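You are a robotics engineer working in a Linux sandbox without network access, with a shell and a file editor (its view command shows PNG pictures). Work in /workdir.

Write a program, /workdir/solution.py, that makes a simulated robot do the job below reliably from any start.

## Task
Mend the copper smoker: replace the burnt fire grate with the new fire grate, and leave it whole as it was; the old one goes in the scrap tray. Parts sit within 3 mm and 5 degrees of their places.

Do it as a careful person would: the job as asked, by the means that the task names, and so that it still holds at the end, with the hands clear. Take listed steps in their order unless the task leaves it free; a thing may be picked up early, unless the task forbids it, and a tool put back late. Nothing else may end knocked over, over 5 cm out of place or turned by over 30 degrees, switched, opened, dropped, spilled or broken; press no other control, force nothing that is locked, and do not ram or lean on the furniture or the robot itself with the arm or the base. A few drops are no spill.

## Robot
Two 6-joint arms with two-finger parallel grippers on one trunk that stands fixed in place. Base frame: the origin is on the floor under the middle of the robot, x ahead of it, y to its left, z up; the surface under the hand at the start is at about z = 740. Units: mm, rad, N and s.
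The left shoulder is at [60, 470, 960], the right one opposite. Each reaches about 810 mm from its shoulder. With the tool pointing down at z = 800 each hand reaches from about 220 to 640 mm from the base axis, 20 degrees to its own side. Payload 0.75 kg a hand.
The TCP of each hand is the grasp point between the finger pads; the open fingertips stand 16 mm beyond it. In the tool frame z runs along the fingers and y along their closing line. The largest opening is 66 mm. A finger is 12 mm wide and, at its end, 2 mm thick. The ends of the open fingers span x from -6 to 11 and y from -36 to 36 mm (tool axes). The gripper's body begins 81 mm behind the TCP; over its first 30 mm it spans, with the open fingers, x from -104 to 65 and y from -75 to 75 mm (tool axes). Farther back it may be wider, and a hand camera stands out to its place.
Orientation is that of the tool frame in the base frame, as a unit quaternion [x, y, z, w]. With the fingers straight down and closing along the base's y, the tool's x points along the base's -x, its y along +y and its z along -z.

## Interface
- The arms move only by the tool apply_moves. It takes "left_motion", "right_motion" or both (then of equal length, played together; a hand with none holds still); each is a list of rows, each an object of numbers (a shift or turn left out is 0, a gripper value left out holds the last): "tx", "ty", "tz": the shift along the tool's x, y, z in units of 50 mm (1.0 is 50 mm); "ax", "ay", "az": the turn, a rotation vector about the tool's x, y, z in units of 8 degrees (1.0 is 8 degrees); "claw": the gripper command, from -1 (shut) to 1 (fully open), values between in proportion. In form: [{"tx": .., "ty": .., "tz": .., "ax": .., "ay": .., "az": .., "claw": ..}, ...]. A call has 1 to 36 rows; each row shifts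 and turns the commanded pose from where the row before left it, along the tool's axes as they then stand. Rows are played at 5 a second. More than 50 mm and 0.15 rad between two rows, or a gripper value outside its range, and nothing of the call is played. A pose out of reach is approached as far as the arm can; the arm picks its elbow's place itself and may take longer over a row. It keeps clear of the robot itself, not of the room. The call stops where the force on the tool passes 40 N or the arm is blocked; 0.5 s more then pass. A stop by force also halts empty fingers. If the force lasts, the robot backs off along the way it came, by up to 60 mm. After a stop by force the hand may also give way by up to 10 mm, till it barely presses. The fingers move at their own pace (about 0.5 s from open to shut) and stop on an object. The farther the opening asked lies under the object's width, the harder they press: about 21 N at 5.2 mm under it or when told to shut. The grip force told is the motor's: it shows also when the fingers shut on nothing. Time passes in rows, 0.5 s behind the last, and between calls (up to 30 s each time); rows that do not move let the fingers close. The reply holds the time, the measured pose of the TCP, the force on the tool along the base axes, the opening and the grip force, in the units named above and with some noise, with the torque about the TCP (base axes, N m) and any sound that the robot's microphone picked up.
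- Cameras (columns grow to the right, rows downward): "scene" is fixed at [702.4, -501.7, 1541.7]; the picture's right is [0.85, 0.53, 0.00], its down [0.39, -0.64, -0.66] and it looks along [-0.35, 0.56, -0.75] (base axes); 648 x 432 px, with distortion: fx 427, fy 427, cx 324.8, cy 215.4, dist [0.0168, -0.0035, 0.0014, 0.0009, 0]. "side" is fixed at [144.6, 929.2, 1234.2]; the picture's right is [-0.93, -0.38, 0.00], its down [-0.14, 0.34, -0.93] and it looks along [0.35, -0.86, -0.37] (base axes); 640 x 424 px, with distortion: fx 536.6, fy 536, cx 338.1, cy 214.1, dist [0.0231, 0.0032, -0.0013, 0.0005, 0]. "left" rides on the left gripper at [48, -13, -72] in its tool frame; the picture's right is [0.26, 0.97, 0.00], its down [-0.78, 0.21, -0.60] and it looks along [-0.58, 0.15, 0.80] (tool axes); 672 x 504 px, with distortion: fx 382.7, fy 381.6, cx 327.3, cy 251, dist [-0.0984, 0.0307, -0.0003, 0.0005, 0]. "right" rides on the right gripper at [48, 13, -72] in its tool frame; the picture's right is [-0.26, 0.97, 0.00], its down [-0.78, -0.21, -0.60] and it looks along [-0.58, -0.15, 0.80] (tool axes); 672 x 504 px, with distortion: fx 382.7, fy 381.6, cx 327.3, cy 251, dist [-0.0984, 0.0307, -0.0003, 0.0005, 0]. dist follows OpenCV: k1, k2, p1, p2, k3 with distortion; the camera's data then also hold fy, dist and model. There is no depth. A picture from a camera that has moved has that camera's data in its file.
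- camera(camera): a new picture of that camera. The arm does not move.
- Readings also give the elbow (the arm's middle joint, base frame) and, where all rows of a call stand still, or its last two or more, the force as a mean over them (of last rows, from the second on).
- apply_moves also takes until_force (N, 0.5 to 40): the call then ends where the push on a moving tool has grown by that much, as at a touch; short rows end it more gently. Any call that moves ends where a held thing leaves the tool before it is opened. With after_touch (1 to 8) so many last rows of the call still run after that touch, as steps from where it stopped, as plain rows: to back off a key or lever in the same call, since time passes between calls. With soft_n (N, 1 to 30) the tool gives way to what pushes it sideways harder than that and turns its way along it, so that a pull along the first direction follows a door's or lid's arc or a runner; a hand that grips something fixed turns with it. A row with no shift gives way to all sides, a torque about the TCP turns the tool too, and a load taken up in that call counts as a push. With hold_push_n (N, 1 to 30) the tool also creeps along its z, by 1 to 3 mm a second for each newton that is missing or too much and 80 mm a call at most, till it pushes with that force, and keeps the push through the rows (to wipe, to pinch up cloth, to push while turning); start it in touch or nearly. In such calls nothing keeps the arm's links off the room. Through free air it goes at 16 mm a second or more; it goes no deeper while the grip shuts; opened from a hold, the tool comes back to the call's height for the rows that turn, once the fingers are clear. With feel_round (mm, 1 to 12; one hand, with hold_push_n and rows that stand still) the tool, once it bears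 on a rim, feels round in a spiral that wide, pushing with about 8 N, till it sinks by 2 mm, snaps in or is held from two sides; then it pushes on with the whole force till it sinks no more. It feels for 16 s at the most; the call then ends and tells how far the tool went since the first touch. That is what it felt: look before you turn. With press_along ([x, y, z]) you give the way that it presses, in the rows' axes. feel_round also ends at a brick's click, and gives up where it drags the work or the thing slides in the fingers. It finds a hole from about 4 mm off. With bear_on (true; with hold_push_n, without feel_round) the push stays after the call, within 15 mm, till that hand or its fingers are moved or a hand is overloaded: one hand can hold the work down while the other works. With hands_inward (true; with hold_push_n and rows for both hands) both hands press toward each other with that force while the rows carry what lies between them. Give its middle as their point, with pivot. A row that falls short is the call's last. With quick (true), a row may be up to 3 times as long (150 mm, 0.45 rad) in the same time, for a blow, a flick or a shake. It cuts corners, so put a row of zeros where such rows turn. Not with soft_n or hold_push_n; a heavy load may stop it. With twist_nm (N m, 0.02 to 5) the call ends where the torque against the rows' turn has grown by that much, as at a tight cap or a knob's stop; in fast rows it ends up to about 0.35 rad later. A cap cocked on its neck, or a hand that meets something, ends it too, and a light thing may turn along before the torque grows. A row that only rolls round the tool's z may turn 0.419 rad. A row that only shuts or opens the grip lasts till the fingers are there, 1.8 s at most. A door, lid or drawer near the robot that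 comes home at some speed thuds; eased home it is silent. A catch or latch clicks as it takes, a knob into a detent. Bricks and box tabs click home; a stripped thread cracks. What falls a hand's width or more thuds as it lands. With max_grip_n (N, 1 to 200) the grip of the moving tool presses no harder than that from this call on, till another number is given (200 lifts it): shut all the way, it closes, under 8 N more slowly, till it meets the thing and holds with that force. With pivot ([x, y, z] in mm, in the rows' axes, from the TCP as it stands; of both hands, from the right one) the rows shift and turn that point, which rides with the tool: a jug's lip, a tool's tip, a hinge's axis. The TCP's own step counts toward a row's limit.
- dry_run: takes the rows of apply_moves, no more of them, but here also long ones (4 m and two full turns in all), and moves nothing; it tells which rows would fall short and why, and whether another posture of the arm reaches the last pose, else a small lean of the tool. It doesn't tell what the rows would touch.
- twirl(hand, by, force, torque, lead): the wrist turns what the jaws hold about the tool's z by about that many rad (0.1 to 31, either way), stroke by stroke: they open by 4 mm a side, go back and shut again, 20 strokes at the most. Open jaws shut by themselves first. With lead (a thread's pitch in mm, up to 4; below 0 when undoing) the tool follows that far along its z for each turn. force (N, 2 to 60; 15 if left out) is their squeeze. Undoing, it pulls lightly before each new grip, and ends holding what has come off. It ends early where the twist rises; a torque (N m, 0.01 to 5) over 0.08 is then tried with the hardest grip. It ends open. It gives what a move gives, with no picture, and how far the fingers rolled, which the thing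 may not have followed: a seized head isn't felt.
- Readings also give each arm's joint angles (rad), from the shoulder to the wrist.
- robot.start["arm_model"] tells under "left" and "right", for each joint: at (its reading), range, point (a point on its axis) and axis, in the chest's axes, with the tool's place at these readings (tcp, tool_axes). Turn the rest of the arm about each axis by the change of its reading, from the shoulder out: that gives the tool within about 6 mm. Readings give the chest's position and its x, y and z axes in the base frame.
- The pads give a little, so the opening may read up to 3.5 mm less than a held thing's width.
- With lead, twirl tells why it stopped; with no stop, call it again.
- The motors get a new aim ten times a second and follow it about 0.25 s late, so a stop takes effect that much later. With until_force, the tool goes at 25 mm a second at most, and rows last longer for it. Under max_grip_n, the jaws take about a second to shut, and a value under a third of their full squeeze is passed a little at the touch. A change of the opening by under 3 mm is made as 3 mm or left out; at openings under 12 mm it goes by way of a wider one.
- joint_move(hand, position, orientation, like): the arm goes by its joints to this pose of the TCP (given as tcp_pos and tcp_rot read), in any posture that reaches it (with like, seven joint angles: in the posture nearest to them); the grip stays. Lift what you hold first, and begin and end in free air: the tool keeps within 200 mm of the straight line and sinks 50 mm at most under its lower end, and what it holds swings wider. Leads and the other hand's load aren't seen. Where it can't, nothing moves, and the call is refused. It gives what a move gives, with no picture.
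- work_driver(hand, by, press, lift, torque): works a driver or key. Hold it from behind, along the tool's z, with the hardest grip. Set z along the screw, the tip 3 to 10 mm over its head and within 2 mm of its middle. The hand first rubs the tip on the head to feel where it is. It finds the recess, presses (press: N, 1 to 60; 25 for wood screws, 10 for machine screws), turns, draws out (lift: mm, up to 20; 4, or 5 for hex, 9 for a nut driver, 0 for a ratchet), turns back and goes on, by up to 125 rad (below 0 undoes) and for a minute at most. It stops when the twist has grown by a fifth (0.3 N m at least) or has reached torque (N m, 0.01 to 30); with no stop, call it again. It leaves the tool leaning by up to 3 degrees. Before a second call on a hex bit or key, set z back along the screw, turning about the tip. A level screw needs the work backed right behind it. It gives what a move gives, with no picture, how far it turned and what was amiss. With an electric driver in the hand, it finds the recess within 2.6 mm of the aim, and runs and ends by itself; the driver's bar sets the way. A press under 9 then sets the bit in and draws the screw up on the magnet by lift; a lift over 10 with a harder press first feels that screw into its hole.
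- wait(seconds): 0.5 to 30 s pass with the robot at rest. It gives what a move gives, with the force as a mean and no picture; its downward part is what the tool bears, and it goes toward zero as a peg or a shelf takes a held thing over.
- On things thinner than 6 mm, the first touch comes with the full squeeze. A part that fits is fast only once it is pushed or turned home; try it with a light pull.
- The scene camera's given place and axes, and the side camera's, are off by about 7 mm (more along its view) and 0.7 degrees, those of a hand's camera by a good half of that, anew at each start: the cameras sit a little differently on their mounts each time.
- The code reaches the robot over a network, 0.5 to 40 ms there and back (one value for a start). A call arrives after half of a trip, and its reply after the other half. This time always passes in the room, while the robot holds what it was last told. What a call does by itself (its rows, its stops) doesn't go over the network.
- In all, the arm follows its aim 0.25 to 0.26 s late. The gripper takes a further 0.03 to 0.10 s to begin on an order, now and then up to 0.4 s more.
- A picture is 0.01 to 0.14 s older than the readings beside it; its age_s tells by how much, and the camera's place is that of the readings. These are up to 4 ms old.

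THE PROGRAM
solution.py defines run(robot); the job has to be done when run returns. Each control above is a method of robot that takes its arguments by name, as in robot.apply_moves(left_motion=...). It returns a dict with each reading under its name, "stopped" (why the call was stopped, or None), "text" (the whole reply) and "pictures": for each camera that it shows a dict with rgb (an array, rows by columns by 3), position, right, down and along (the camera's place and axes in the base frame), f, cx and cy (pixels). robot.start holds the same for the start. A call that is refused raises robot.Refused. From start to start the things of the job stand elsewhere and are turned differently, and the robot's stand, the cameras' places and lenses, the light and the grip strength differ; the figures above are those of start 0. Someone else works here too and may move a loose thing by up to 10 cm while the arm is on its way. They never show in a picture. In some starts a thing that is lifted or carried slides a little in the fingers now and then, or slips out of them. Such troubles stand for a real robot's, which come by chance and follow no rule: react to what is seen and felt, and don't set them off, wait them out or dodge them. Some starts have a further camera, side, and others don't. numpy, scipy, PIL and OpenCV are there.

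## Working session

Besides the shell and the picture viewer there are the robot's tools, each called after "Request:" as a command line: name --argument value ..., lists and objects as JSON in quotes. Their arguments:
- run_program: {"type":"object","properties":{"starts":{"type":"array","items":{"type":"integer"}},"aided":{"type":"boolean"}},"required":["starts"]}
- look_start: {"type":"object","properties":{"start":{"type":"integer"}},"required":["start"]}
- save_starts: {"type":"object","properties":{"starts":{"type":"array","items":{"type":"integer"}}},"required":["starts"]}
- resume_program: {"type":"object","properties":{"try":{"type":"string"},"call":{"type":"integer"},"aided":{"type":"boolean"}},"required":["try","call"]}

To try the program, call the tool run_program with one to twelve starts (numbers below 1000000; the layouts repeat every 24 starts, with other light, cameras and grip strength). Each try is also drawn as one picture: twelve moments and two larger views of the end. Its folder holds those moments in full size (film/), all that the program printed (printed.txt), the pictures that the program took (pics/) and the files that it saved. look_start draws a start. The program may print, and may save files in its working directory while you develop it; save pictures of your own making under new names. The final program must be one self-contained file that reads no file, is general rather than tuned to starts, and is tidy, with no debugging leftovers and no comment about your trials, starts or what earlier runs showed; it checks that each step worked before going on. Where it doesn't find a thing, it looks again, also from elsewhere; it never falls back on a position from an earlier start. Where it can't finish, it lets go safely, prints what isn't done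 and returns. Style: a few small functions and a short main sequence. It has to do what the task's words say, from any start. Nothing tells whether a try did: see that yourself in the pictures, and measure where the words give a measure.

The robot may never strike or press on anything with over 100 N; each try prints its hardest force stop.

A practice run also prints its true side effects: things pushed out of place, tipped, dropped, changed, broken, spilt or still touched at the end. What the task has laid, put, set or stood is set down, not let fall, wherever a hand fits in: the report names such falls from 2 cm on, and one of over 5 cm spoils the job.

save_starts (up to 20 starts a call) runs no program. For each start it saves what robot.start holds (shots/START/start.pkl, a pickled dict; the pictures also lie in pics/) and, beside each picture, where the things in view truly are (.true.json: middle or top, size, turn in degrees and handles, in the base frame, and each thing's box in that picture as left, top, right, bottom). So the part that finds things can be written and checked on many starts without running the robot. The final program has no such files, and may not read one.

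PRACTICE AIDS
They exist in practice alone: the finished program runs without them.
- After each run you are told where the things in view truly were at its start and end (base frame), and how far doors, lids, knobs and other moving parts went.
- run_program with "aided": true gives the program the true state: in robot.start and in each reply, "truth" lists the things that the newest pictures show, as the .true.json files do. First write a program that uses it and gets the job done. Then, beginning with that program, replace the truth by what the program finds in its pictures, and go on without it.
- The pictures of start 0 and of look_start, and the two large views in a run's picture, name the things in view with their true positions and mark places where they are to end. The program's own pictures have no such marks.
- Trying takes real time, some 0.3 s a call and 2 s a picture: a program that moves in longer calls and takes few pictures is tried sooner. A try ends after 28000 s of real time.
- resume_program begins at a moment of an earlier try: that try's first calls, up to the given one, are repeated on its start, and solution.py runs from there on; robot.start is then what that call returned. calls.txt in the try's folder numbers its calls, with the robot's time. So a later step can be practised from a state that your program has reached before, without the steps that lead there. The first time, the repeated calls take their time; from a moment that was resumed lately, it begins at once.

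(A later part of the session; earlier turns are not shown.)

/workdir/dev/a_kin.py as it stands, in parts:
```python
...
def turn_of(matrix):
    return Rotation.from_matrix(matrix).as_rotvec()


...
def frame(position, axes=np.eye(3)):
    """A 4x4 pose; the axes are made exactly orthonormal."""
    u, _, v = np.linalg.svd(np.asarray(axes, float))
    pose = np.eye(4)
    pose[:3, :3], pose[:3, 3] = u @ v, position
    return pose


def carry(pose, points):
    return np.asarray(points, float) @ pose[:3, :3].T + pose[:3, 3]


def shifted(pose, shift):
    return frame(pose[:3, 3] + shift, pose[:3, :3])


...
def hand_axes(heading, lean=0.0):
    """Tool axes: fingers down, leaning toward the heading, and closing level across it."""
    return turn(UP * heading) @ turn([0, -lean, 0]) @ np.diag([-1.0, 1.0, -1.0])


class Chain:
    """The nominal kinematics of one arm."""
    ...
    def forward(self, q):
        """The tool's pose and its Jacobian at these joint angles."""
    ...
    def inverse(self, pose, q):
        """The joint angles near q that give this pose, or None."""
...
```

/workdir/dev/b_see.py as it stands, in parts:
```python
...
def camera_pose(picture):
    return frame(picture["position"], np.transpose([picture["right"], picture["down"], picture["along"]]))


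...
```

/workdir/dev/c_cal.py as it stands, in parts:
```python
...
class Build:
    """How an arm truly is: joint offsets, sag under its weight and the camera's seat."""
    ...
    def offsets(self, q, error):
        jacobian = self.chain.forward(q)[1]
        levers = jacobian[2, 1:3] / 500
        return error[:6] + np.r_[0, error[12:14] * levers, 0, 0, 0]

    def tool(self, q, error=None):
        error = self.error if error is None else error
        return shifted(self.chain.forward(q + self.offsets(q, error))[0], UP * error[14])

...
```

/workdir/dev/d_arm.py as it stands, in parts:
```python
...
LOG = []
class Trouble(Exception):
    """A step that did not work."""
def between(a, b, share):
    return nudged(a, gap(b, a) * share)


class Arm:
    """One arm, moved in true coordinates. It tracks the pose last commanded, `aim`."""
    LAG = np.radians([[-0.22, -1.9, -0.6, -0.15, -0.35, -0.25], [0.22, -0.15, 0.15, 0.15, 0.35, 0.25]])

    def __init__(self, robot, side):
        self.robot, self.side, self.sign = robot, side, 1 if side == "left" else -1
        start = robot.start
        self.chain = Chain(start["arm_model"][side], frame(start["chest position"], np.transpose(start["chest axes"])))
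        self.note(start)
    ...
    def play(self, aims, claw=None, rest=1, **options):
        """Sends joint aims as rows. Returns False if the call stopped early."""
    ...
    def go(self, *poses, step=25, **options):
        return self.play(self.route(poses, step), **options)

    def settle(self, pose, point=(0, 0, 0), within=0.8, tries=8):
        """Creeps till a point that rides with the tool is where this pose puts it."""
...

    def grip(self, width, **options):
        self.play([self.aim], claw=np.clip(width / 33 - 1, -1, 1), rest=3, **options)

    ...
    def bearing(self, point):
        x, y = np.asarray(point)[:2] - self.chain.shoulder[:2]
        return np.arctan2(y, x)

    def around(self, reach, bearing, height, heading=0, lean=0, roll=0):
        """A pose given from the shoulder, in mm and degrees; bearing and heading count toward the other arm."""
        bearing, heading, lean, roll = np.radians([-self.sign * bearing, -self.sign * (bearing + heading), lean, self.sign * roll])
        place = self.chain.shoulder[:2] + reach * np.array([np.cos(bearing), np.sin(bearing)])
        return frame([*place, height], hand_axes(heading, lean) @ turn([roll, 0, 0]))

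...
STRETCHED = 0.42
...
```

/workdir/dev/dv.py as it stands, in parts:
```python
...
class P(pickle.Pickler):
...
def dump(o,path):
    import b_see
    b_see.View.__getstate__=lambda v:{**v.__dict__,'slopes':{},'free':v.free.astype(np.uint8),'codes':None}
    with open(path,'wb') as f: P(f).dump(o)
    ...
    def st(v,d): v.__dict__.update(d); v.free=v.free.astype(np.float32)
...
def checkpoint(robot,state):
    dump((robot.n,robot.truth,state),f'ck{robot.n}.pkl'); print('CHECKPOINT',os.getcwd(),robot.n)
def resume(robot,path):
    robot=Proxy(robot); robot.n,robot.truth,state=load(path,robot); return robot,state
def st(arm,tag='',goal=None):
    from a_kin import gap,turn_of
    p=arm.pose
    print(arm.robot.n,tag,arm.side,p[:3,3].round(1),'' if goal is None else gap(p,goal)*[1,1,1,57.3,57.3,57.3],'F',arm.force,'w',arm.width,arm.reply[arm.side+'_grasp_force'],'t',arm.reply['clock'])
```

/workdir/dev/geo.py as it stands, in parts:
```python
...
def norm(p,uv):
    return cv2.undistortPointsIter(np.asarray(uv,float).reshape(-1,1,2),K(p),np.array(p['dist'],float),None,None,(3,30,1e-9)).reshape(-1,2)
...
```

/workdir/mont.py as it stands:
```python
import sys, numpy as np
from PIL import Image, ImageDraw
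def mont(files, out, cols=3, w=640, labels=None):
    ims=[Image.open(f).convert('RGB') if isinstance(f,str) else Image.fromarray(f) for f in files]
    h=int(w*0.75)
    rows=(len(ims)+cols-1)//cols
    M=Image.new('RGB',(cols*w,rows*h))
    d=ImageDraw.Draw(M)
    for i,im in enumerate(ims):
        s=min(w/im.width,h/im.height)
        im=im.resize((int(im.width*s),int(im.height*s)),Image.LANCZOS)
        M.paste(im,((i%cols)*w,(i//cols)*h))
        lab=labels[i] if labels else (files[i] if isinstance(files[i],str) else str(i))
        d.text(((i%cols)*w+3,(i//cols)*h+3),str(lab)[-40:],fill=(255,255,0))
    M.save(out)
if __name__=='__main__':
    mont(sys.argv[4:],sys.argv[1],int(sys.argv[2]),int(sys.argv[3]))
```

View /workdir/v/m1.png

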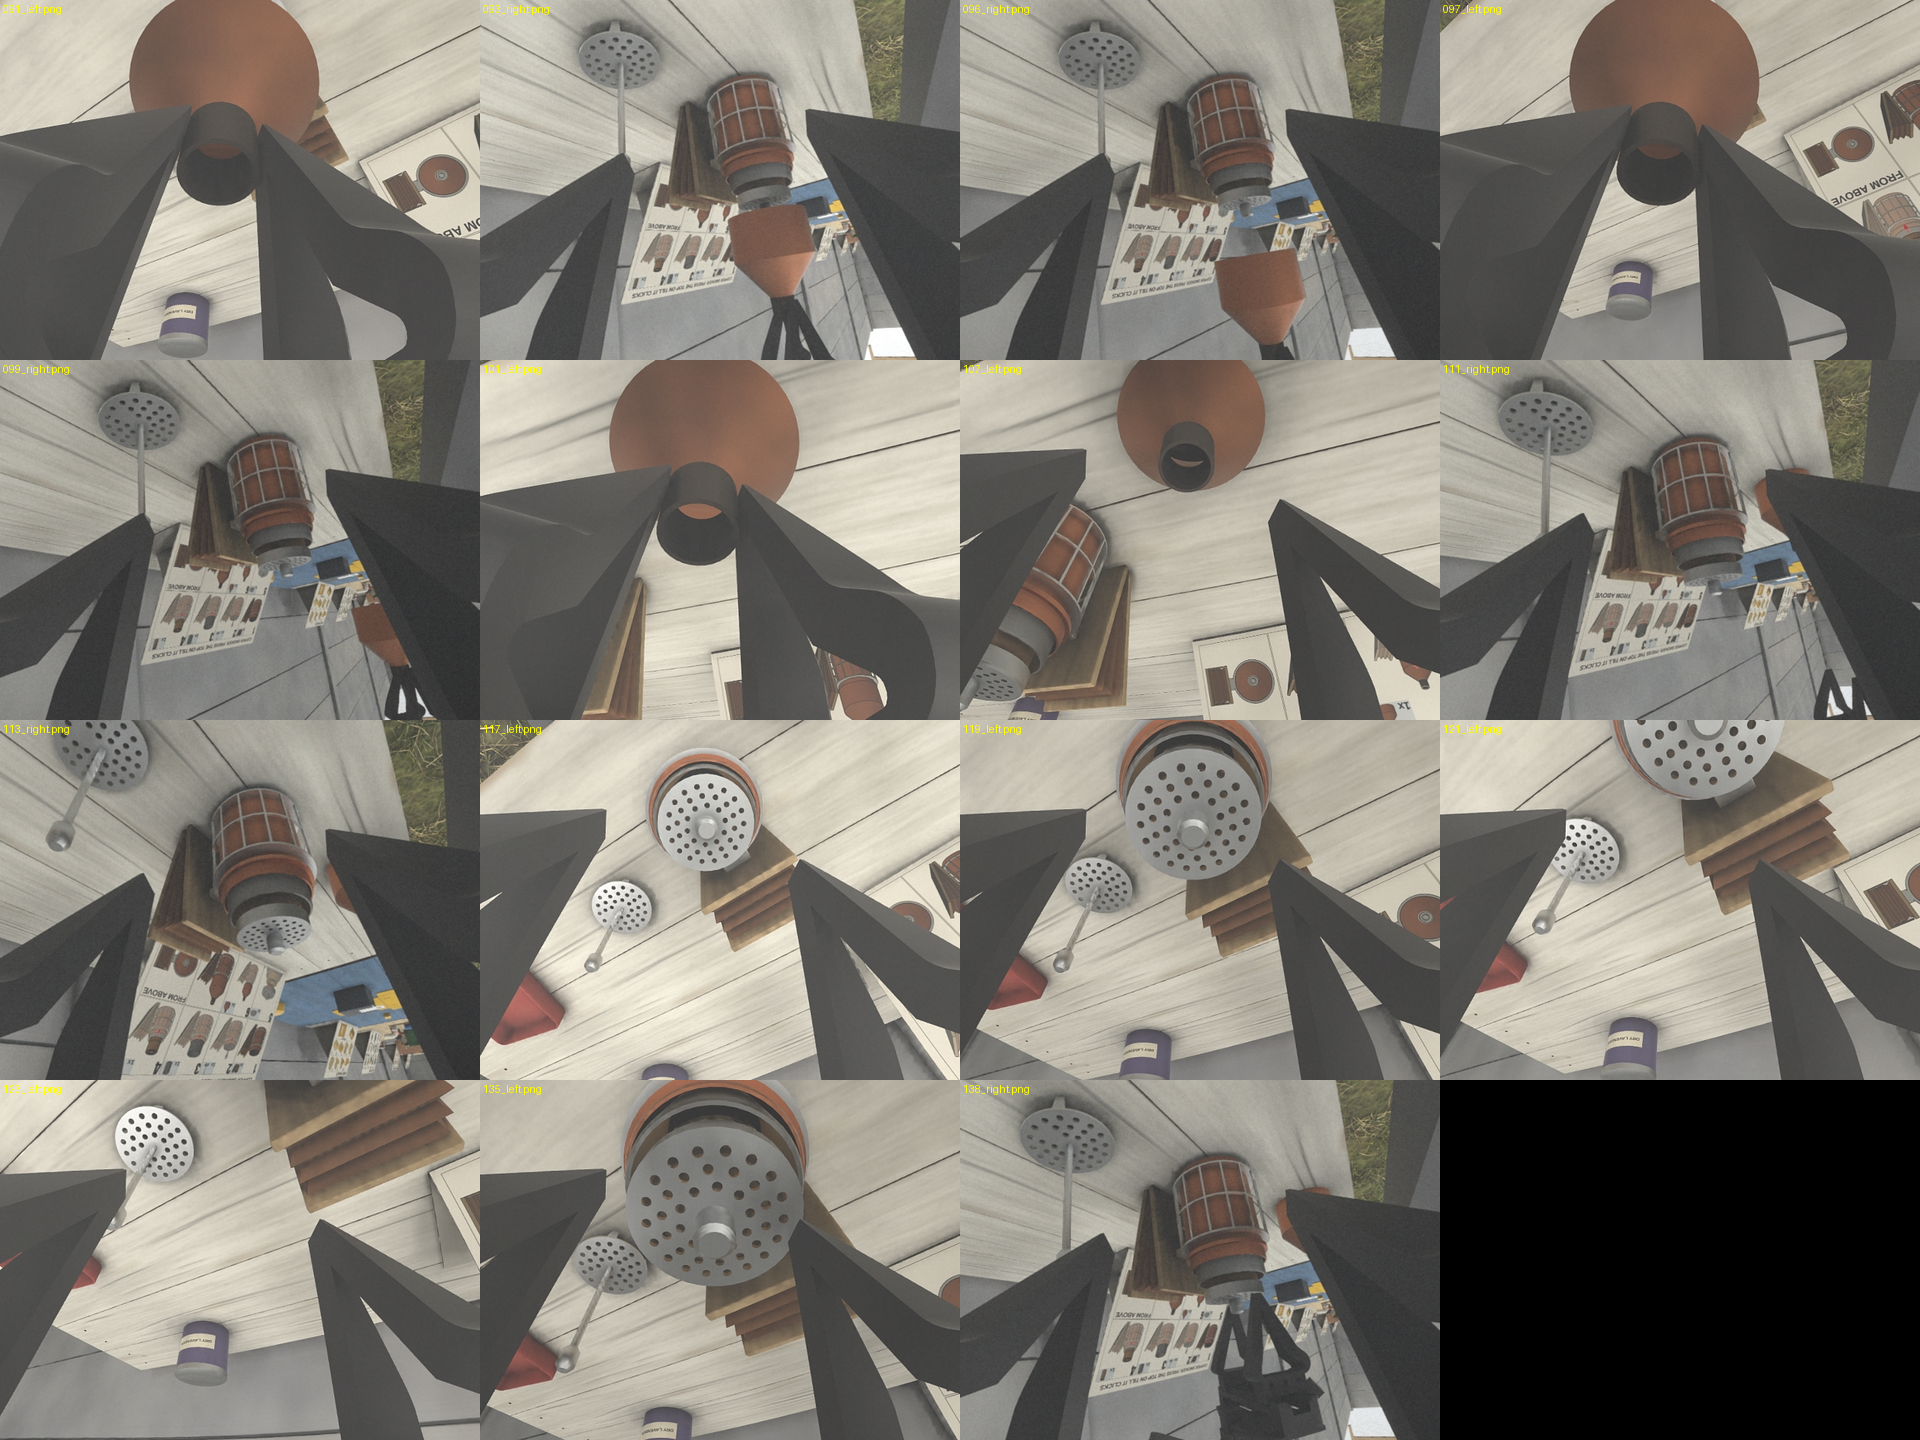

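```bash
cd /workdir
cat > solution.py <<'E'
import sys; sys.path.insert(0,'/workdir/dev')
from d_arm import *
from dv import *
def tr(robot): print({k:(v['centre'],v['tilt']) for k,v in robot.truth.items() if 'tray' not in k and 'leaf' not in k})
def run(robot):
    robot,arms=resume(robot,'/workdir/runs/007_start4/ck115.pkl'); L,R=arms
    V=[]
    def at(c,z,dx=4,hd=None,lean=0): return frame([*c,z],hand_axes(L.bearing(c) if hd is None else hd,lean))@frame([-dx,0,0])
    def look(a,tag): V.append(a.look()); V[-1].tag=tag; V[-1].truth=dict(robot.truth)
    c=np.array([367,159.])
    L.grip(0); st(L); look(L,'screen held')
    L.go(shifted(L.pose,UP*30),step=5); st(L); look(R,'screen up'); look(L,'screen up'); tr(robot)
    p=[420,330]
    L.go(at(c,960),at(p,960),at(p,790)); st(L); look(L,'screen low')
    L.go(at(p,780),step=5); L.go(at(p,760),step=3,until_force=5); st(L)
    L.grip(50); L.go(shifted(L.pose,UP*50),step=10); look(L,'screen parked'); tr(robot)
    L.go(at(p,960),at(c,980,lean=-.2),rest=2); look(L,'cart'); look(R,'cart')
    L.grip(66)
    L.go(at(c,930)); L.settle(at(c,930)); look(L,'cart'); 
    L.go(at(c,896),step=5); L.settle(at(c,896)); st(L); look(L,'cart'); look(R,'cart')
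    checkpoint(robot,arms)
    L.grip(0); st(L); look(L,'cart held')
    L.go(shifted(L.pose,UP*70),step=5); st(L); look(R,'cart up'); tr(robot)
    L.go(shifted(L.pose,UP*80),step=10); st(L); look(R,'cart up'); look(L,'cart up'); tr(robot)
    p=[270,40]
    R.go(R.around(330,30,1050))
    L.go(at(p,1045),at(p,900)); L.go(at(p,885),step=5); L.go(at(p,860),step=3,until_force=5); st(L)
    L.grip(66); L.go(shifted(L.pose,UP*50),step=10); look(L,'cart parked'); tr(robot)
    L.go(at(p,960),at(c,980,lean=-.3),rest=2); look(L,'liner')
    for z,dx,ln in ((960,-20,-.4),(930,4,0),(940,-50,0),(930,-40,-.3)):
        L.go(at(c,z,dx,lean=ln),rest=2); look(L,'liner')
    tr(robot)
    checkpoint(robot,arms)
    dump(V,'V.pkl'); dump(LOG,'LOG.pkl')
E
```

```text
(no output)
```

Request:
resume_program --try "007_start4" --call 115 --aided true

```text
start 4: the program ran to its end; ended at 237 s after 48 calls; force stops 0; side effects: cs fuel broken; picture: runs/008_start4/film.png
truly, at the start (base frame, mm): copper smoker middle [406.0, 158.0, 807.0], turned 0.0 degrees; new fire grate middle [424.0, -2.0, 810.0], turned 3.0 degrees; fuel cartridge middle [373.0, 158.0, 829.0], turned 0.0 degrees; spark screen middle [373.0, 158.0, 898.0], turned 0.0 degrees; smoker funnel top middle [373.0, 158.0, 905.0], turned 0.0 degrees; scrap tray top [434.0, -273.0, 744.0], turned -98.0 degrees; scrap tray middle [434.0, -273.0, 757.0], turned -98.0 degrees
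truly, at the end (base frame, mm): copper smoker middle [400.0, 160.0, 808.0], turned 2.0 degrees; new fire grate middle [424.0, -2.0, 810.0], turned 3.0 degrees; steel fire liner middle [367.0, 158.0, 820.0], turned 2.0 degrees; fuel cartridge middle [271.0, 32.0, 805.0], turned -17.0 degrees; spark screen middle [421.0, 326.0, 754.0], turned 25.0 degrees; smoker funnel top middle [289.0, 326.0, 797.0], turned 15.0 degrees; burnt fire grate middle [367.0, 158.0, 814.0], turned 2.0 degrees; scrap tray top [434.0, -273.0, 744.0], turned -98.0 degrees; scrap tray middle [434.0, -273.0, 757.0], turned -98.0 degrees; smoker leaflet middle [676.0, 450.0, 873.0], turned -86.0 degrees
], 0), 'fuel cartridge': ([367.0, 159.0, 829.0], 0), 'spark screen': ([421.0, 326.0, 754.0], 0), 'smoker funnel top': ([289.0, 326.0, 797.0], 0), 'steel fire liner': ([367.0, 159.0, 820.0], 0), 'burnt fire grate': ([367.0, 159.0, 814.0], 0)}
   settle [-1.6  1.3 -6.1] [ 0.08 -0.1   1.38 -0.1  -1.4   0.06] [-0.14 -2.    1.53 -0.25 -1.75  0.31]
   settle [-1.3  3.8 -8.7] [-0.17  0.42  1.13 -0.15 -0.87  0.27] [-0.18  0.27  1.28 -0.   -1.22  0.02]
   settle [ 0.5  0.9 -0.9] [-0.06 -0.22  0.55 -0.16 -0.73  0.27] [-0.25  0.04  1.83 -0.19 -1.95  0.4 ]
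137  left [369.8 156.2 894.8]  F [ 6.3 -7.2 -0.9] w 66.0 0.1 t 201.9
CHECKPOINT /workdir/runs/008_start4 139
  !! 140 None {'heard': 'crack'} []
140  left [370.7 157.2 894.8]  F [ 6.87 -7.68 -0.29] w 46.2 27.3 t 203.5
142  left [372.5 155.  970.2]  F [ 0.8  0.4 -5.3] w 46.2 27.5 t 208.0
{'copper smoker': ([400.0, 160.0, 807.0], 0), 'new fire grate': ([424.0, -2.0, 810.0], 0), 'fuel cartridge': ([368.0, 156.0, 905.0], 1), 'spark screen': ([421.0, 326.0, 754.0], 0), 'smoker funnel top': ([289.0, 326.0, 797.0], 0), 'steel fire liner': ([366.0, 158.0, 820.0], 0), 'burnt fire grate': ([366.0, 158.0, 814.0], 0)}
144  left [ 373.9  154.6 1056.3]  F [-4.   3.6 -6.4] w 46.2 27.2 t 211.0
{'copper smoker': ([400.0, 160.0, 808.0], 0), 'new fire grate': ([424.0, -2.0, 810.0], 0), 'fuel cartridge': ([369.0, 155.0, 991.0], 1), 'spark screen': ([421.0, 326.0, 754.0], 0), 'smoker funnel top': ([289.0, 326.0, 797.0], 0), 'steel fire liner': ([367.0, 158.0, 820.0], 1), 'burnt fire grate': ([367.0, 158.0, 814.0], 1)}
  !! 150 stopped in row 2 (left hand): the force on the tool changed by as much as was asked; the commanded pose now lies on the row's line, as far along as the tool got {} []
150  left [275.   32.  892.1]  F [ 1.8 -4.7  2.3] w 46.2 27.2 t 222.3
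{'copper smoker': ([400.0, 160.0, 808.0], 0), 'new fire grate': ([424.0, -2.0, 810.0], 0), 'fuel cartridge': ([271.0, 32.0, 805.0], 0), 'spark screen': ([421.0, 326.0, 754.0], 0), 'smoker funnel top': ([289.0, 326.0, 797.0], 0), 'steel fire liner': ([367.0, 158.0, 820.0], 1), 'burnt fire grate': ([367.0, 158.0, 814.0], 1)}
{'copper smoker': ([400.0, 160.0, 808.0], 0), 'new fire grate': ([424.0, -2.0, 810.0], 0), 'fuel cartridge': ([271.0, 32.0, 805.0], 0), 'spark screen': ([421.0, 326.0, 754.0], 0), 'smoker funnel top': ([289.0, 326.0, 797.0], 0), 'steel fire liner': ([367.0, 158.0, 820.0], 1), 'burnt fire grate': ([367.0, 158.0, 814.0], 1)}
CHECKPOINT /workdir/runs/008_start4 163
```

```bash
cd /workdir/runs/008_start4; cut -c1-200 printed.txt | head -20; cd pics; python3 /workdir/mont.py /workdir/v/m1.png 5 390 $(ls *.png | grep -v '^000' | tail -20)
```

```text
116  left [369.4 156.3 914.2]  F [ 0.82 -0.67  4.32] w 12.5 33.4 t 173.8
118  left [370.3 154.6 947. ]  F [ 0.3 -0.2 -6.8] w 12.5 33.3 t 176.1
{'copper smoker': ([400.0, 160.0, 807.0], 0), 'new fire grate': ([424.0, -2.0, 810.0], 0), 'fuel cartridge': ([367.0, 159.0, 829.0], 0), 'spark screen': ([364.0, 154.0, 931.0], 1), 'smoker funnel top'
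121  left [426.6 325.2 795. ]  F [ 2.5 -0.4  3.9] w 12.5 33.3 t 180.9
  !! 124 stopped in row 10 (left hand): the force on the tool changed by as much as was asked; the commanded pose now lies on the row's line, as far along as the tool got {} []
124  left [426.5 325.2 770.1]  F [-1.4  1.4  0. ] w 12.5 33.5 t 185.4
{'copper smoker': ([400.0, 160.0, 807.0], 0), 'new fire grate': ([424.0, -2.0, 810.0], 0), 'fuel cartridge': ([367.0, 159.0, 829.0], 0), 'spark screen': ([421.0, 326.0, 754.0], 0), 'smoker funnel top'
   settle [-1.6  1.3 -6.1] [ 0.08 -0.1   1.38 -0.1  -1.4   0.06] [-0.14 -2.    1.53 -0.25 -1.75  0.31]
   settle [-1.3  3.8 -8.7] [-0.17  0.42  1.13 -0.15 -0.87  0.27] [-0.18  0.27  1.28 -0.   -1.22  0.02]
   settle [ 0.5  0.9 -0.9] [-0.06 -0.22  0.55 -0.16 -0.73  0.27] [-0.25  0.04  1.83 -0.19 -1.95  0.4 ]
137  left [369.8 156.2 894.8]  F [ 6.3 -7.2 -0.9] w 66.0 0.1 t 201.9
CHECKPOINT /workdir/runs/008_start4 139
  !! 140 None {'heard': 'crack'} []
140  left [370.7 157.2 894.8]  F [ 6.87 -7.68 -0.29] w 46.2 27.3 t 203.5
142  left [372.5 155.  970.2]  F [ 0.8  0.4 -5.3] w 46.2 27.5 t 208.0
{'copper smoker': ([400.0, 160.0, 807.0], 0), 'new fire grate': ([424.0, -2.0, 810.0], 0), 'fuel cartridge': ([368.0, 156.0, 905.0], 1), 'spark screen': ([421.0, 326.0, 754.0], 0), 'smoker funnel top'
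144  left [ 373.9  154.6 1056.3]  F [-4.   3.6 -6.4] w 46.2 27.2 t 211.0
{'copper smoker': ([400.0, 160.0, 808.0], 0), 'new fire grate': ([424.0, -2.0, 810.0], 0), 'fuel cartridge': ([369.0, 155.0, 991.0], 1), 'spark screen': ([421.0, 326.0, 754.0], 0), 'smoker funnel top'
  !! 150 stopped in row 2 (left hand): the force on the tool changed by as much as was asked; the commanded pose now lies on the row's line, as far along as the tool got {} []
150  left [275.   32.  892.1]  F [ 1.8 -4.7  2.3] w 46.2 27.2 t 222.3
```

View /workdir/v/m1.png

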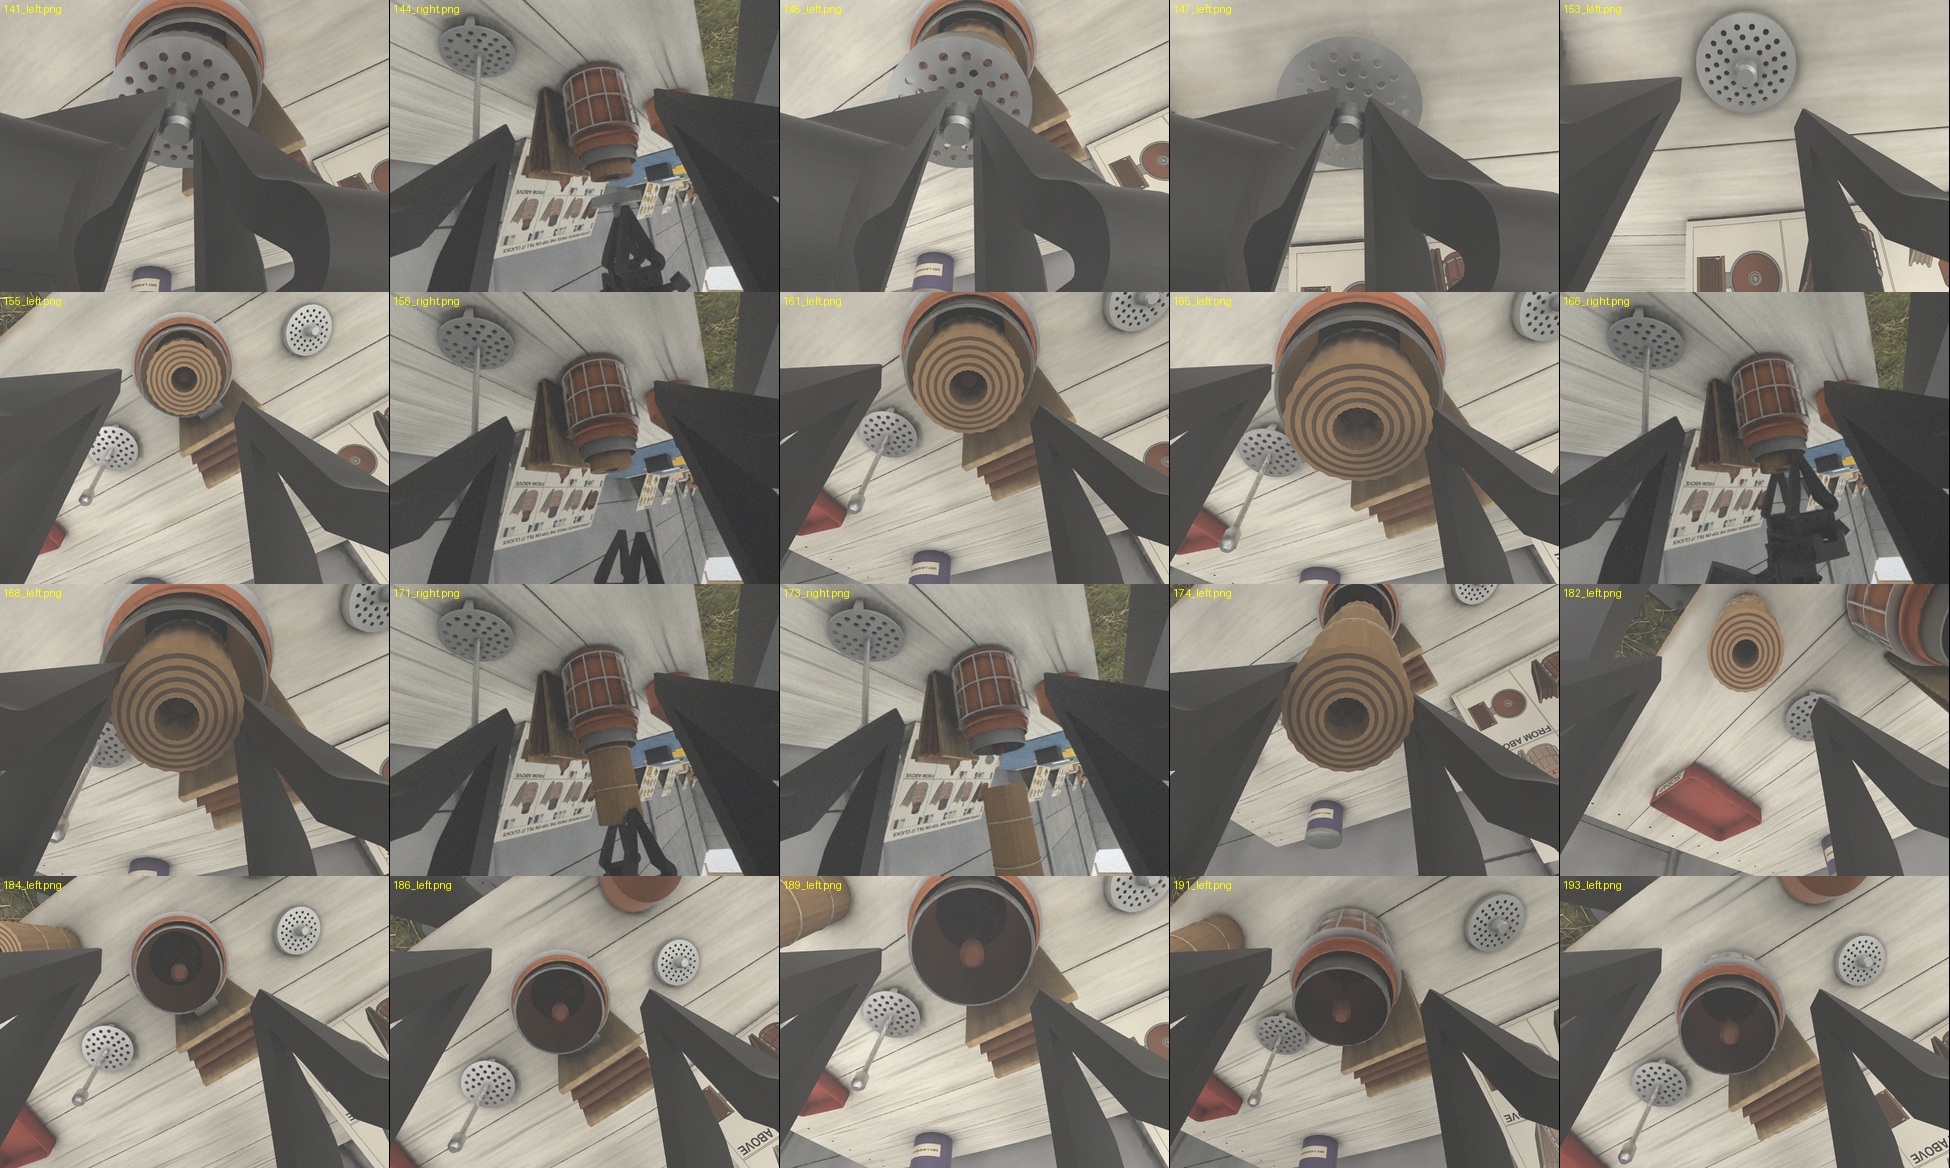

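```bash
cd /workdir
cat > solution.py <<'E'
import sys; sys.path.insert(0,'/workdir/dev')
from d_arm import *
from dv import *
def run(robot):
    robot,arms=resume(robot,'/workdir/runs/008_start4/ck139.pkl'); L,R=arms
    for f in (4,6,8,10,12,14,16,18,20,22,24):
        L.grip(0,max_grip_n=f); st(L,f); L.play([L.aim],rest=4); st(L,f)
E
```

```text
(no output)
```

Request:
resume_program --try "008_start4" --call 139 --aided true

```text
start 4: the program ran to its end; ended at 234 s after 22 calls; force stops 0; side effects: cs fuel is still touched; picture: runs/009_start4/film.png
truly, at the start (base frame, mm): copper smoker middle [406.0, 158.0, 807.0], turned 0.0 degrees; new fire grate middle [424.0, -2.0, 810.0], turned 3.0 degrees; fuel cartridge middle [373.0, 158.0, 829.0], turned 0.0 degrees; spark screen middle [373.0, 158.0, 898.0], turned 0.0 degrees; smoker funnel top middle [373.0, 158.0, 905.0], turned 0.0 degrees; scrap tray top [434.0, -273.0, 744.0], turned -98.0 degrees; scrap tray middle [434.0, -273.0, 757.0], turned -98.0 degrees
truly, at the end (base frame, mm): copper smoker middle [400.0, 160.0, 807.0], turned 2.0 degrees; new fire grate middle [424.0, -2.0, 810.0], turned 3.0 degrees; steel fire liner middle [367.0, 159.0, 820.0], turned 2.0 degrees; fuel cartridge middle [366.0, 157.0, 833.0], turned 2.0 degrees; spark screen middle [421.0, 326.0, 754.0], turned 25.0 degrees; smoker funnel top middle [289.0, 326.0, 797.0], turned 15.0 degrees; burnt fire grate middle [367.0, 159.0, 814.0], turned 2.0 degrees; scrap tray top [434.0, -273.0, 744.0], turned -98.0 degrees; scrap tray middle [434.0, -273.0, 757.0], turned -98.0 degrees; smoker leaflet middle [676.0, 450.0, 873.0], turned -86.0 degrees
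140 4 left [370.7 157.5 894. ]  F [ 6.92 -7.23 -0.53] w 53.2 6.0 t 204.1
141 4 left [370.8 157.5 894.2]  F [ 5.91 -5.79 -0.07] w 53.2 6.7 t 205.6
142 6 left [370.7 157.5 894.3]  F [ 6.55 -6.7   0.03] w 53.2 6.1 t 206.9
143 6 left [370.6 157.5 894.5]  F [ 6.31 -6.13 -0.01] w 53.2 6.0 t 208.4
144 8 left [370.6 157.5 894.6]  F [ 6.05 -5.89  0.04] w 53.2 5.9 t 209.8
145 8 left [370.7 157.4 894.6]  F [ 5.24 -5.07  0.06] w 53.2 6.3 t 211.3
146 10 left [370.6 157.3 894.9]  F [ 1.37 -1.38  0.03] w 53.0 8.5 t 212.6
147 10 left [370.5 157.3 895.3]  F [ 0.77 -0.66  0.03] w 53.0 8.4 t 214.1
148 12 left [370.5 157.2 895.6]  F [ 1.14 -1.33  0.25] w 53.0 9.7 t 215.4
149 12 left [370.6 157.1 895.8]  F [ 1.11 -1.6   0.15] w 53.0 10.0 t 217.0
150 14 left [370.7 157.2 896. ]  F [ 1.23 -1.25 -0.21] w 52.5 12.9 t 218.3
151 14 left [370.8 157.2 896.2]  F [ 1.2 -1.2 -1.1] w 52.5 12.3 t 219.8
152 16 left [370.7 157.2 896.3]  F [ 4.28 -4.56 -1.48] w 52.5 15.6 t 221.1
153 16 left [370.6 157.3 896.3]  F [ 4.97 -5.06 -0.85] w 52.5 15.7 t 222.7
154 18 left [370.6 157.4 896.3]  F [ 4.42 -4.69 -0.99] w 52.5 15.3 t 224.0
155 18 left [370.5 157.5 896.4]  F [ 4.17 -4.37 -1.4 ] w 52.5 15.7 t 225.5
156 20 left [370.6 157.4 896.8]  F [ 2.49 -2.45 -1.89] w 52.2 19.5 t 226.8
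157 20 left [370.6 157.4 896.9]  F [ 1.91 -2.13 -1.78] w 52.2 18.8 t 228.4
158 22 left [370.7 157.4 897.1]  F [ 2.03 -2.   -1.58] w 52.2 19.0 t 229.7
159 22 left [370.7 157.3 897.2]  F [ 1.82 -1.84 -1.7 ] w 52.2 18.9 t 231.2
160 24 left [370.6 157.3 897.4]  F [ 1.96 -1.82 -1.62] w 52.2 19.5 t 232.5
161 24 left [370.8 157.3 897.5]  F [ 1.72 -1.81 -1.66] w 52.2 19.0 t 234.1
```

```bash
cd /workdir; cat runs/009_start4/printed.txt
```

```text
140 4 left [370.7 157.5 894. ]  F [ 6.92 -7.23 -0.53] w 53.2 6.0 t 204.1
141 4 left [370.8 157.5 894.2]  F [ 5.91 -5.79 -0.07] w 53.2 6.7 t 205.6
142 6 left [370.7 157.5 894.3]  F [ 6.55 -6.7   0.03] w 53.2 6.1 t 206.9
143 6 left [370.6 157.5 894.5]  F [ 6.31 -6.13 -0.01] w 53.2 6.0 t 208.4
144 8 left [370.6 157.5 894.6]  F [ 6.05 -5.89  0.04] w 53.2 5.9 t 209.8
145 8 left [370.7 157.4 894.6]  F [ 5.24 -5.07  0.06] w 53.2 6.3 t 211.3
146 10 left [370.6 157.3 894.9]  F [ 1.37 -1.38  0.03] w 53.0 8.5 t 212.6
147 10 left [370.5 157.3 895.3]  F [ 0.77 -0.66  0.03] w 53.0 8.4 t 214.1
148 12 left [370.5 157.2 895.6]  F [ 1.14 -1.33  0.25] w 53.0 9.7 t 215.4
149 12 left [370.6 157.1 895.8]  F [ 1.11 -1.6   0.15] w 53.0 10.0 t 217.0
150 14 left [370.7 157.2 896. ]  F [ 1.23 -1.25 -0.21] w 52.5 12.9 t 218.3
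151 14 left [370.8 157.2 896.2]  F [ 1.2 -1.2 -1.1] w 52.5 12.3 t 219.8
152 16 left [370.7 157.2 896.3]  F [ 4.28 -4.56 -1.48] w 52.5 15.6 t 221.1
153 16 left [370.6 157.3 896.3]  F [ 4.97 -5.06 -0.85] w 52.5 15.7 t 222.7
154 18 left [370.6 157.4 896.3]  F [ 4.42 -4.69 -0.99] w 52.5 15.3 t 224.0
155 18 left [370.5 157.5 896.4]  F [ 4.17 -4.37 -1.4 ] w 52.5 15.7 t 225.5
156 20 left [370.6 157.4 896.8]  F [ 2.49 -2.45 -1.89] w 52.2 19.5 t 226.8
157 20 left [370.6 157.4 896.9]  F [ 1.91 -2.13 -1.78] w 52.2 18.8 t 228.4
158 22 left [370.7 157.4 897.1]  F [ 2.03 -2.   -1.58] w 52.2 19.0 t 229.7
159 22 left [370.7 157.3 897.2]  F [ 1.82 -1.84 -1.7 ] w 52.2 18.9 t 231.2
160 24 left [370.6 157.3 897.4]  F [ 1.96 -1.82 -1.62] w 52.2 19.5 t 232.5
161 24 left [370.8 157.3 897.5]  F [ 1.72 -1.81 -1.66] w 52.2 19.0 t 234.1
```

```bash
cd /workdir
python3 - <<'E'
s=open('/workdir/dev/d_arm.py').read()
a=s.index('class Arm:'); b=s.index('    def grip(self')
new='''class Friction:
    """How far each joint trails its aim when it runs either way; learnt as the arm moves."""

    def __init__(self):
        self.state = np.radians([[0, 0.22], [-1.0, 0.9], [-0.22, 0.4], [0, 0.18], [0, 0.35], [0, 0.25]])
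        self.cover = np.array([np.diag(np.square([w, w]) * 0.2) for w in self.state[:, 1]])

    @property
    def band(self):
        return self.state[:, 0] + np.array([[-1], [1]]) * self.state[:, 1]

    def learn(self, lag, way, travel):
        for j, (_, width) in enumerate(self.state):
            self.cover[j] += np.diag([0.06, 0.02]) * width ** 2 * (0.1 + travel)
            if way[j]:
                row = np.array([1, way[j]])
                gain = self.cover[j] @ row / (row @ self.cover[j] @ row + 0.0015 ** 2)
                self.state[j] += gain * np.clip(lag[j] - row @ self.state[j], -0.01, 0.01)
                self.cover[j] -= np.outer(gain, row @ self.cover[j])
        self.state[:, 1] = np.maximum(self.state[:, 1], 0.001)


class Arm:
    """One arm, moved in true coordinates. It tracks the pose last commanded, `aim`."""

    def __init__(self, robot, side):
        self.robot, self.side, self.sign = robot, side, 1 if side == "left" else -1
        start = robot.start
        self.chain = Chain(start["arm_model"][side], frame(start["chest position"], np.transpose(start["chest axes"])))
        self.note(start)
        self.mount = np.linalg.inv(self.reading) @ camera_pose(start["pictures"][side])
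        self.build, self.friction = Build(self.chain, self.mount), Friction()
        self.anchor()

    def note(self, reply):
        self.reply = reply
        q = np.array(reply[self.side + "_joint angles"])[JOINTS]
        self.reading = frame(reply[self.side + "_tcp_pos"], self.chain.forward(q)[0][:3, :3])
        exact = self.chain.inverse(self.reading, q)
        self.q = q if exact is None else exact
        self.width = reply[self.side + "_gripper_width"]
        self.force = np.array(reply.get(self.side + "_mean force") or reply[self.side + "_ft_force"])

    @property
    def pose(self):
        return self.build.tool(self.q)

    def anchor(self):
        """Commands a known pose, so that rows can be counted from it. Needs free air."""
        self.aim = self.q + self.friction.state[:, 0]
        pose = self.chain.forward(self.aim)[0]
        self.note(self.robot.joint_move(hand=self.side, position=pose[:3, 3].tolist(), like=np.insert(self.aim, 2, 0).tolist(),
                                        orientation=Rotation.from_matrix(pose[:3, :3]).as_quat().tolist()))

    def joints_for(self, pose, near=None):
        """The readings at which the tool truly has this pose; None if it is out of reach."""
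        q = self.q if near is None else near
        true = self.chain.inverse(shifted(pose, -UP * self.build.error[14]), q)
        if true is None:
            return None
        q = true - self.build.offsets(true, self.build.error)
        inside = (q > self.chain.range[:, 0] + 0.06).all() and (q < self.chain.range[:, 1] - 0.06).all()
        return q if inside and q[2] > STRETCHED and q[4] > 0.15 else None

    def play(self, aims, claw=None, rest=1, **options):
        """Sends joint aims as rows. Returns False if the call stopped early."""
        aims = list(aims) + [aims[-1]] * rest
        q0 = self.q
        for first in range(0, len(aims), 36):
            poses = [self.chain.forward(q)[0] for q in [self.aim] + aims[first:first + 36]]
            steps = [np.linalg.inv(a) @ b for a, b in zip(poses, poses[1:])]
            rows = [dict(zip(("tx", "ty", "tz", "ax", "ay", "az"),
                             np.r_[s[:3, 3] / 50, np.degrees(turn_of(s[:3, :3])) / 8].round(6).tolist())) for s in steps]
            if claw is not None:
                rows[0]["claw"] = float(claw)
            self.note(self.robot.apply_moves(**{self.side + "_motion": rows}, **options))
            if self.reply["stopped"]:
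                self.aim = self.nearest(poses)
                return False
            self.aim = aims[first:first + 36][-1]
        LOG.append((self.side, q0, np.array(aims), self.q, self.force, self.width, self.friction.band))
        return True

    def nearest(self, poses):
        """The aim after a stop: the place on the rows' line that the tool had got to."""
        line = [between(a, b, s) for a, b in zip(poses, poses[1:]) for s in np.linspace(0, 1, 11)]
        q = self.chain.inverse(min(line, key=lambda p: np.linalg.norm(p[:3, 3] - self.reading[:3, 3])), self.q)
        return self.q if q is None else q

    def route(self, poses, step):
        """Joint aims along straight lines through the poses, led by what friction holds back, and each joint's last way."""
        aims, q, lag, here, band = [], self.q, self.aim - self.q, self.pose, self.friction.band
        run = np.zeros(6)
        for pose in poses:
            way = gap(pose, here)
            count = int(max(np.linalg.norm(way[:3]) / step, np.linalg.norm(way[3:]) / 0.08) * 1.3) + 1
            even = np.arange(1, count + 1) / count
            for share in even - 0.3 * np.sin(2 * np.pi * even) / (2 * np.pi):
                ahead = self.joints_for(between(here, pose, share), q)
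                if ahead is None:
                    raise Trouble(f"the {self.side} arm cannot reach {pose[:3, 3].round()}")
                lag = np.clip(lag + 10 * (ahead - q), *band)
                run = np.where(run * (ahead - q) > 0, run, 0) + ahead - q
                aims.append(ahead + lag)
                q = ahead
            here = pose
        return aims, np.sign(run) * (np.abs(run) > 0.008)

    def go(self, *poses, step=25, free=True, **options):
        before = self.q
        aims, way = self.route(poses, step)
        done = self.play(aims, **options)
        if done and free:
            self.friction.learn(self.aim - self.q, way, np.abs(self.q - before)[1:3].sum())
        return done

    def settle(self, pose, point=(0, 0, 0), within=0.8, tries=8):
        """Creeps till a point that rides with the tool is where this pose puts it."""
        goal = self.joints_for(pose)
        for _ in range(tries):
            miss = carry(pose, point) - carry(self.pose, point)
            if np.linalg.norm(miss * [1, 1, 0.5]) < within:
                break
            short, lag, band = goal - self.q, self.aim - self.q, self.friction.band
            edge = np.where(short > 0, np.maximum(band[1] - 0.001, lag), np.minimum(band[0] + 0.001, lag))
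            self.play([np.where(np.abs(short) > 0.001, goal + edge, self.aim)])
            print('   settle',miss.round(1),np.degrees(short).round(2),np.degrees(lag).round(2))
        return np.linalg.norm((carry(pose, point) - carry(self.pose, point))[:2])

'''
open('/workdir/dev/d_arm.py','w').write(s[:a]+new+s[b:])
E
cat > solution.py <<'E'
import sys; sys.path.insert(0,'/workdir/dev')
from d_arm import *
from dv import *
def tr(robot,*n): print('   ',{k.split()[-2][:3]+k.split()[-1]:(v['centre'],v['tilt']) for k,v in robot.truth.items() if any(a in k for a in n)})
def run(robot):
    robot,arms=resume(robot,'/workdir/runs/008_start4/ck139.pkl'); L,R=arms
    for a in arms: a.friction=Friction()
    V=[]
    def at(c,z,dx=4,hd=None,lean=0,dy=0): return frame([*c,z],hand_axes(L.bearing(c) if hd is None else hd,lean))@frame([-dx,-dy,0])
    def look(a,tag): V.append(a.look()); V[-1].tag=tag; V[-1].truth=dict(robot.truth)
    def go(*p,**k): L.go(*p,**k); st(L,'',p[-1])
    c=np.array([367,159.])
    L.grip(0,max_grip_n=10); st(L); look(L,'cart held')
    a0=L.chain.forward(L.aim)[0]; L.play([L.chain.inverse(shifted(a0,UP*z),L.aim) for z in range(5,160,5)]); st(L); look(R,'cart up'); tr(robot,'cart','copper')
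    L.anchor(); st(L,'anchored'); R.anchor()
    p=[270,40]
    R.go(R.around(330,30,1050))
    go(at(p,1045)); go(at(p,900)); go(at(p,880),step=5); go(at(p,866),step=3,free=False)
    L.grip(66); go(shifted(L.pose,UP*50),step=10); look(L,'cart parked'); tr(robot,'cart')
    go(at(p,960),at(c,950,dy=37)); look(L,'liner'); L.grip(20,max_grip_n=200)
    go(at(c,900,dy=37),step=10); L.settle(at(c,900,dy=37)); look(L,'liner'); tr(robot,'liner','copper')
    go(at(c,881,dy=37),step=4); L.settle(at(c,881,dy=37)); look(L,'liner')
    R.go(frame([c[0]+20,c[1]-200,960],hand_axes(1.6,.5))); look(R,'liner')
    checkpoint(robot,arms)
    L.grip(0,max_grip_n=15); st(L); look(L,'liner held'); tr(robot,'liner','copper')
    go(shifted(L.pose,UP*60),step=5); look(R,'liner up'); tr(robot,'liner','copper')
    go(shifted(L.pose,UP*80),step=10); look(R,'liner up'); look(L,'liner up'); tr(robot,'liner','copper')
    checkpoint(robot,arms)
    dump(V,'V.pkl'); dump(LOG,'LOG.pkl')
E
```

```text
(no output)
```

Request:
resume_program --try "008_start4" --call 139 --aided true

```text
start 4: the program ran to its end; ended at 252 s after 31 calls; force stops 0; side effects: cs liner is still touched; picture: runs/010_start4/film.png
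truly, at the start (base frame, mm): copper smoker middle [406.0, 158.0, 807.0], turned 0.0 degrees; new fire grate middle [424.0, -2.0, 810.0], turned 3.0 degrees; fuel cartridge middle [373.0, 158.0, 829.0], turned 0.0 degrees; spark screen middle [373.0, 158.0, 898.0], turned 0.0 degrees; smoker funnel top middle [373.0, 158.0, 905.0], turned 0.0 degrees; scrap tray top [434.0, -273.0, 744.0], turned -98.0 degrees; scrap tray middle [434.0, -273.0, 757.0], turned -98.0 degrees
truly, at the end (base frame, mm): copper smoker middle [396.0, 161.0, 808.0], turned 2.0 degrees; new fire grate middle [424.0, -2.0, 810.0], turned 3.0 degrees; steel fire liner middle [360.0, 160.0, 963.0], turned 11.0 degrees; fuel cartridge middle [267.0, 37.0, 805.0], turned -19.0 degrees; spark screen middle [421.0, 326.0, 754.0], turned 25.0 degrees; smoker funnel top middle [289.0, 326.0, 797.0], turned 15.0 degrees; burnt fire grate middle [363.0, 161.0, 814.0], turned 7.0 degrees; scrap tray top [434.0, -273.0, 744.0], turned -98.0 degrees; scrap tray middle [434.0, -273.0, 757.0], turned -98.0 degrees
140  left [370.7 157.2 894.2]  F [ 6.98 -7.33 -0.47] w 53.0 8.3 t 204.1
142  left [ 372.7  154.5 1044.7]  F [-0.7 -0.2 -5. ] w 53.0 8.6 t 211.1
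    {'copsmoker': ([400.0, 160.0, 807.0], 0), 'fuecartridge': ([368.0, 155.0, 972.0], 2)}
144 anchored left [ 372.7  154.3 1044.7]  F [ 3.9 -5.4  4.2] w 53.0 8.1 t 211.8
147  left [ 270.9   36.5 1042.1] [-0.83  0.14 -2.88  0.37  0.29 -0.19] F [-5.7 14.  -7.1] w 53.0 7.4 t 219.1
148  left [272.4  37.6 898.5] [ 0.68  1.23 -1.51  0.34 -0.15  0.4 ] F [ 0.3 -1.3  4. ] w 53.0 8.1 t 221.4
149  left [272.1  36.1 879.4] [ 0.31 -0.34 -0.6  -0.04  0.09  0.08] F [ 0.3 -2.6  3.7] w 53.0 8.0 t 223.1
150  left [274.   35.  875.5] [ 2.22 -1.44  9.48 -0.82 -0.66 -0.05] F [ 2.  -2.2 13.9] w 53.0 8.5 t 225.0
152  left [271.9  36.9 912.4] [-0.38  0.13 -4.55  0.32  0.26 -0.03] F [ 0.3  0.4 -5.6] w 66.0 0.1 t 228.7
    {'fuecartridge': ([267.0, 37.0, 805.0], 0)}
154  left [344.3 130.  950.8] [ 0.81 -0.12  0.84  0.03  0.15  0.32] F [  8.4 -10.2   0.5] w 66.0 0.1 t 231.5
157  left [343.6 130.9 901.1] [ 0.1   0.75  1.13 -0.4  -0.22  0.06] F [ 0.7 -1.   4.4] w 20.0 0.0 t 235.2
   settle [-0.1 -0.8 -1.1] [ 0.11  0.45 -0.48 -0.09  0.49  0.09] [ 0.31 -0.07 -0.12 -0.27 -0.06 -0.16]
    {'copsmoker': ([400.0, 160.0, 807.0], 0), 'firliner': ([367.0, 159.0, 820.0], 0)}
160  left [343.6 130.6 880. ] [ 0.13  0.47 -0.95  0.1   0.06 -0.11] F [ 2.3 -1.5  3.8] w 20.0 0.0 t 238.2
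CHECKPOINT /workdir/runs/010_start4 163
164  left [344.  131.6 878.6]  F [-1.35  2.47  2.51] w 1.5 16.2 t 245.2
    {'copsmoker': ([396.0, 161.0, 807.0], 0), 'firliner': ([360.0, 161.0, 820.0], 0)}
166  left [344.3 131.2 940.2] [ 0.22 -0.46  1.59 -0.04  0.05  0.  ] F [ 1.  -0.1 -7.3] w 1.5 16.6 t 249.2
    {'copsmoker': ([396.0, 161.0, 808.0], 0), 'firliner': ([360.0, 160.0, 882.0], 1)}
168  left [ 344.2  131.8 1021.5] [-0.06  0.63  1.29 -0.01  0.   -0.27] F [ 1.3  0.3 -7.3] w 1.5 17.0 t 252.1
    {'copsmoker': ([396.0, 161.0, 808.0], 0), 'firliner': ([360.0, 160.0, 963.0], 1)}
CHECKPOINT /workdir/runs/010_start4 170
```

```bash
cd /workdir/runs/010_start4; head -8 printed.txt;  cd pics; python3 /workdir/mont.py /workdir/v/m1.png 4 480 $(ls *.png | grep -v '^000' | tail -12)
```

```text
140  left [370.7 157.2 894.2]  F [ 6.98 -7.33 -0.47] w 53.0 8.3 t 204.1
142  left [ 372.7  154.5 1044.7]  F [-0.7 -0.2 -5. ] w 53.0 8.6 t 211.1
    {'copsmoker': ([400.0, 160.0, 807.0], 0), 'fuecartridge': ([368.0, 155.0, 972.0], 2)}
144 anchored left [ 372.7  154.3 1044.7]  F [ 3.9 -5.4  4.2] w 53.0 8.1 t 211.8
147  left [ 270.9   36.5 1042.1] [-0.83  0.14 -2.88  0.37  0.29 -0.19] F [-5.7 14.  -7.1] w 53.0 7.4 t 219.1
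148  left [272.4  37.6 898.5] [ 0.68  1.23 -1.51  0.34 -0.15  0.4 ] F [ 0.3 -1.3  4. ] w 53.0 8.1 t 221.4
149  left [272.1  36.1 879.4] [ 0.31 -0.34 -0.6  -0.04  0.09  0.08] F [ 0.3 -2.6  3.7] w 53.0 8.0 t 223.1
150  left [274.   35.  875.5] [ 2.22 -1.44  9.48 -0.82 -0.66 -0.05] F [ 2.  -2.2 13.9] w 53.0 8.5 t 225.0
```

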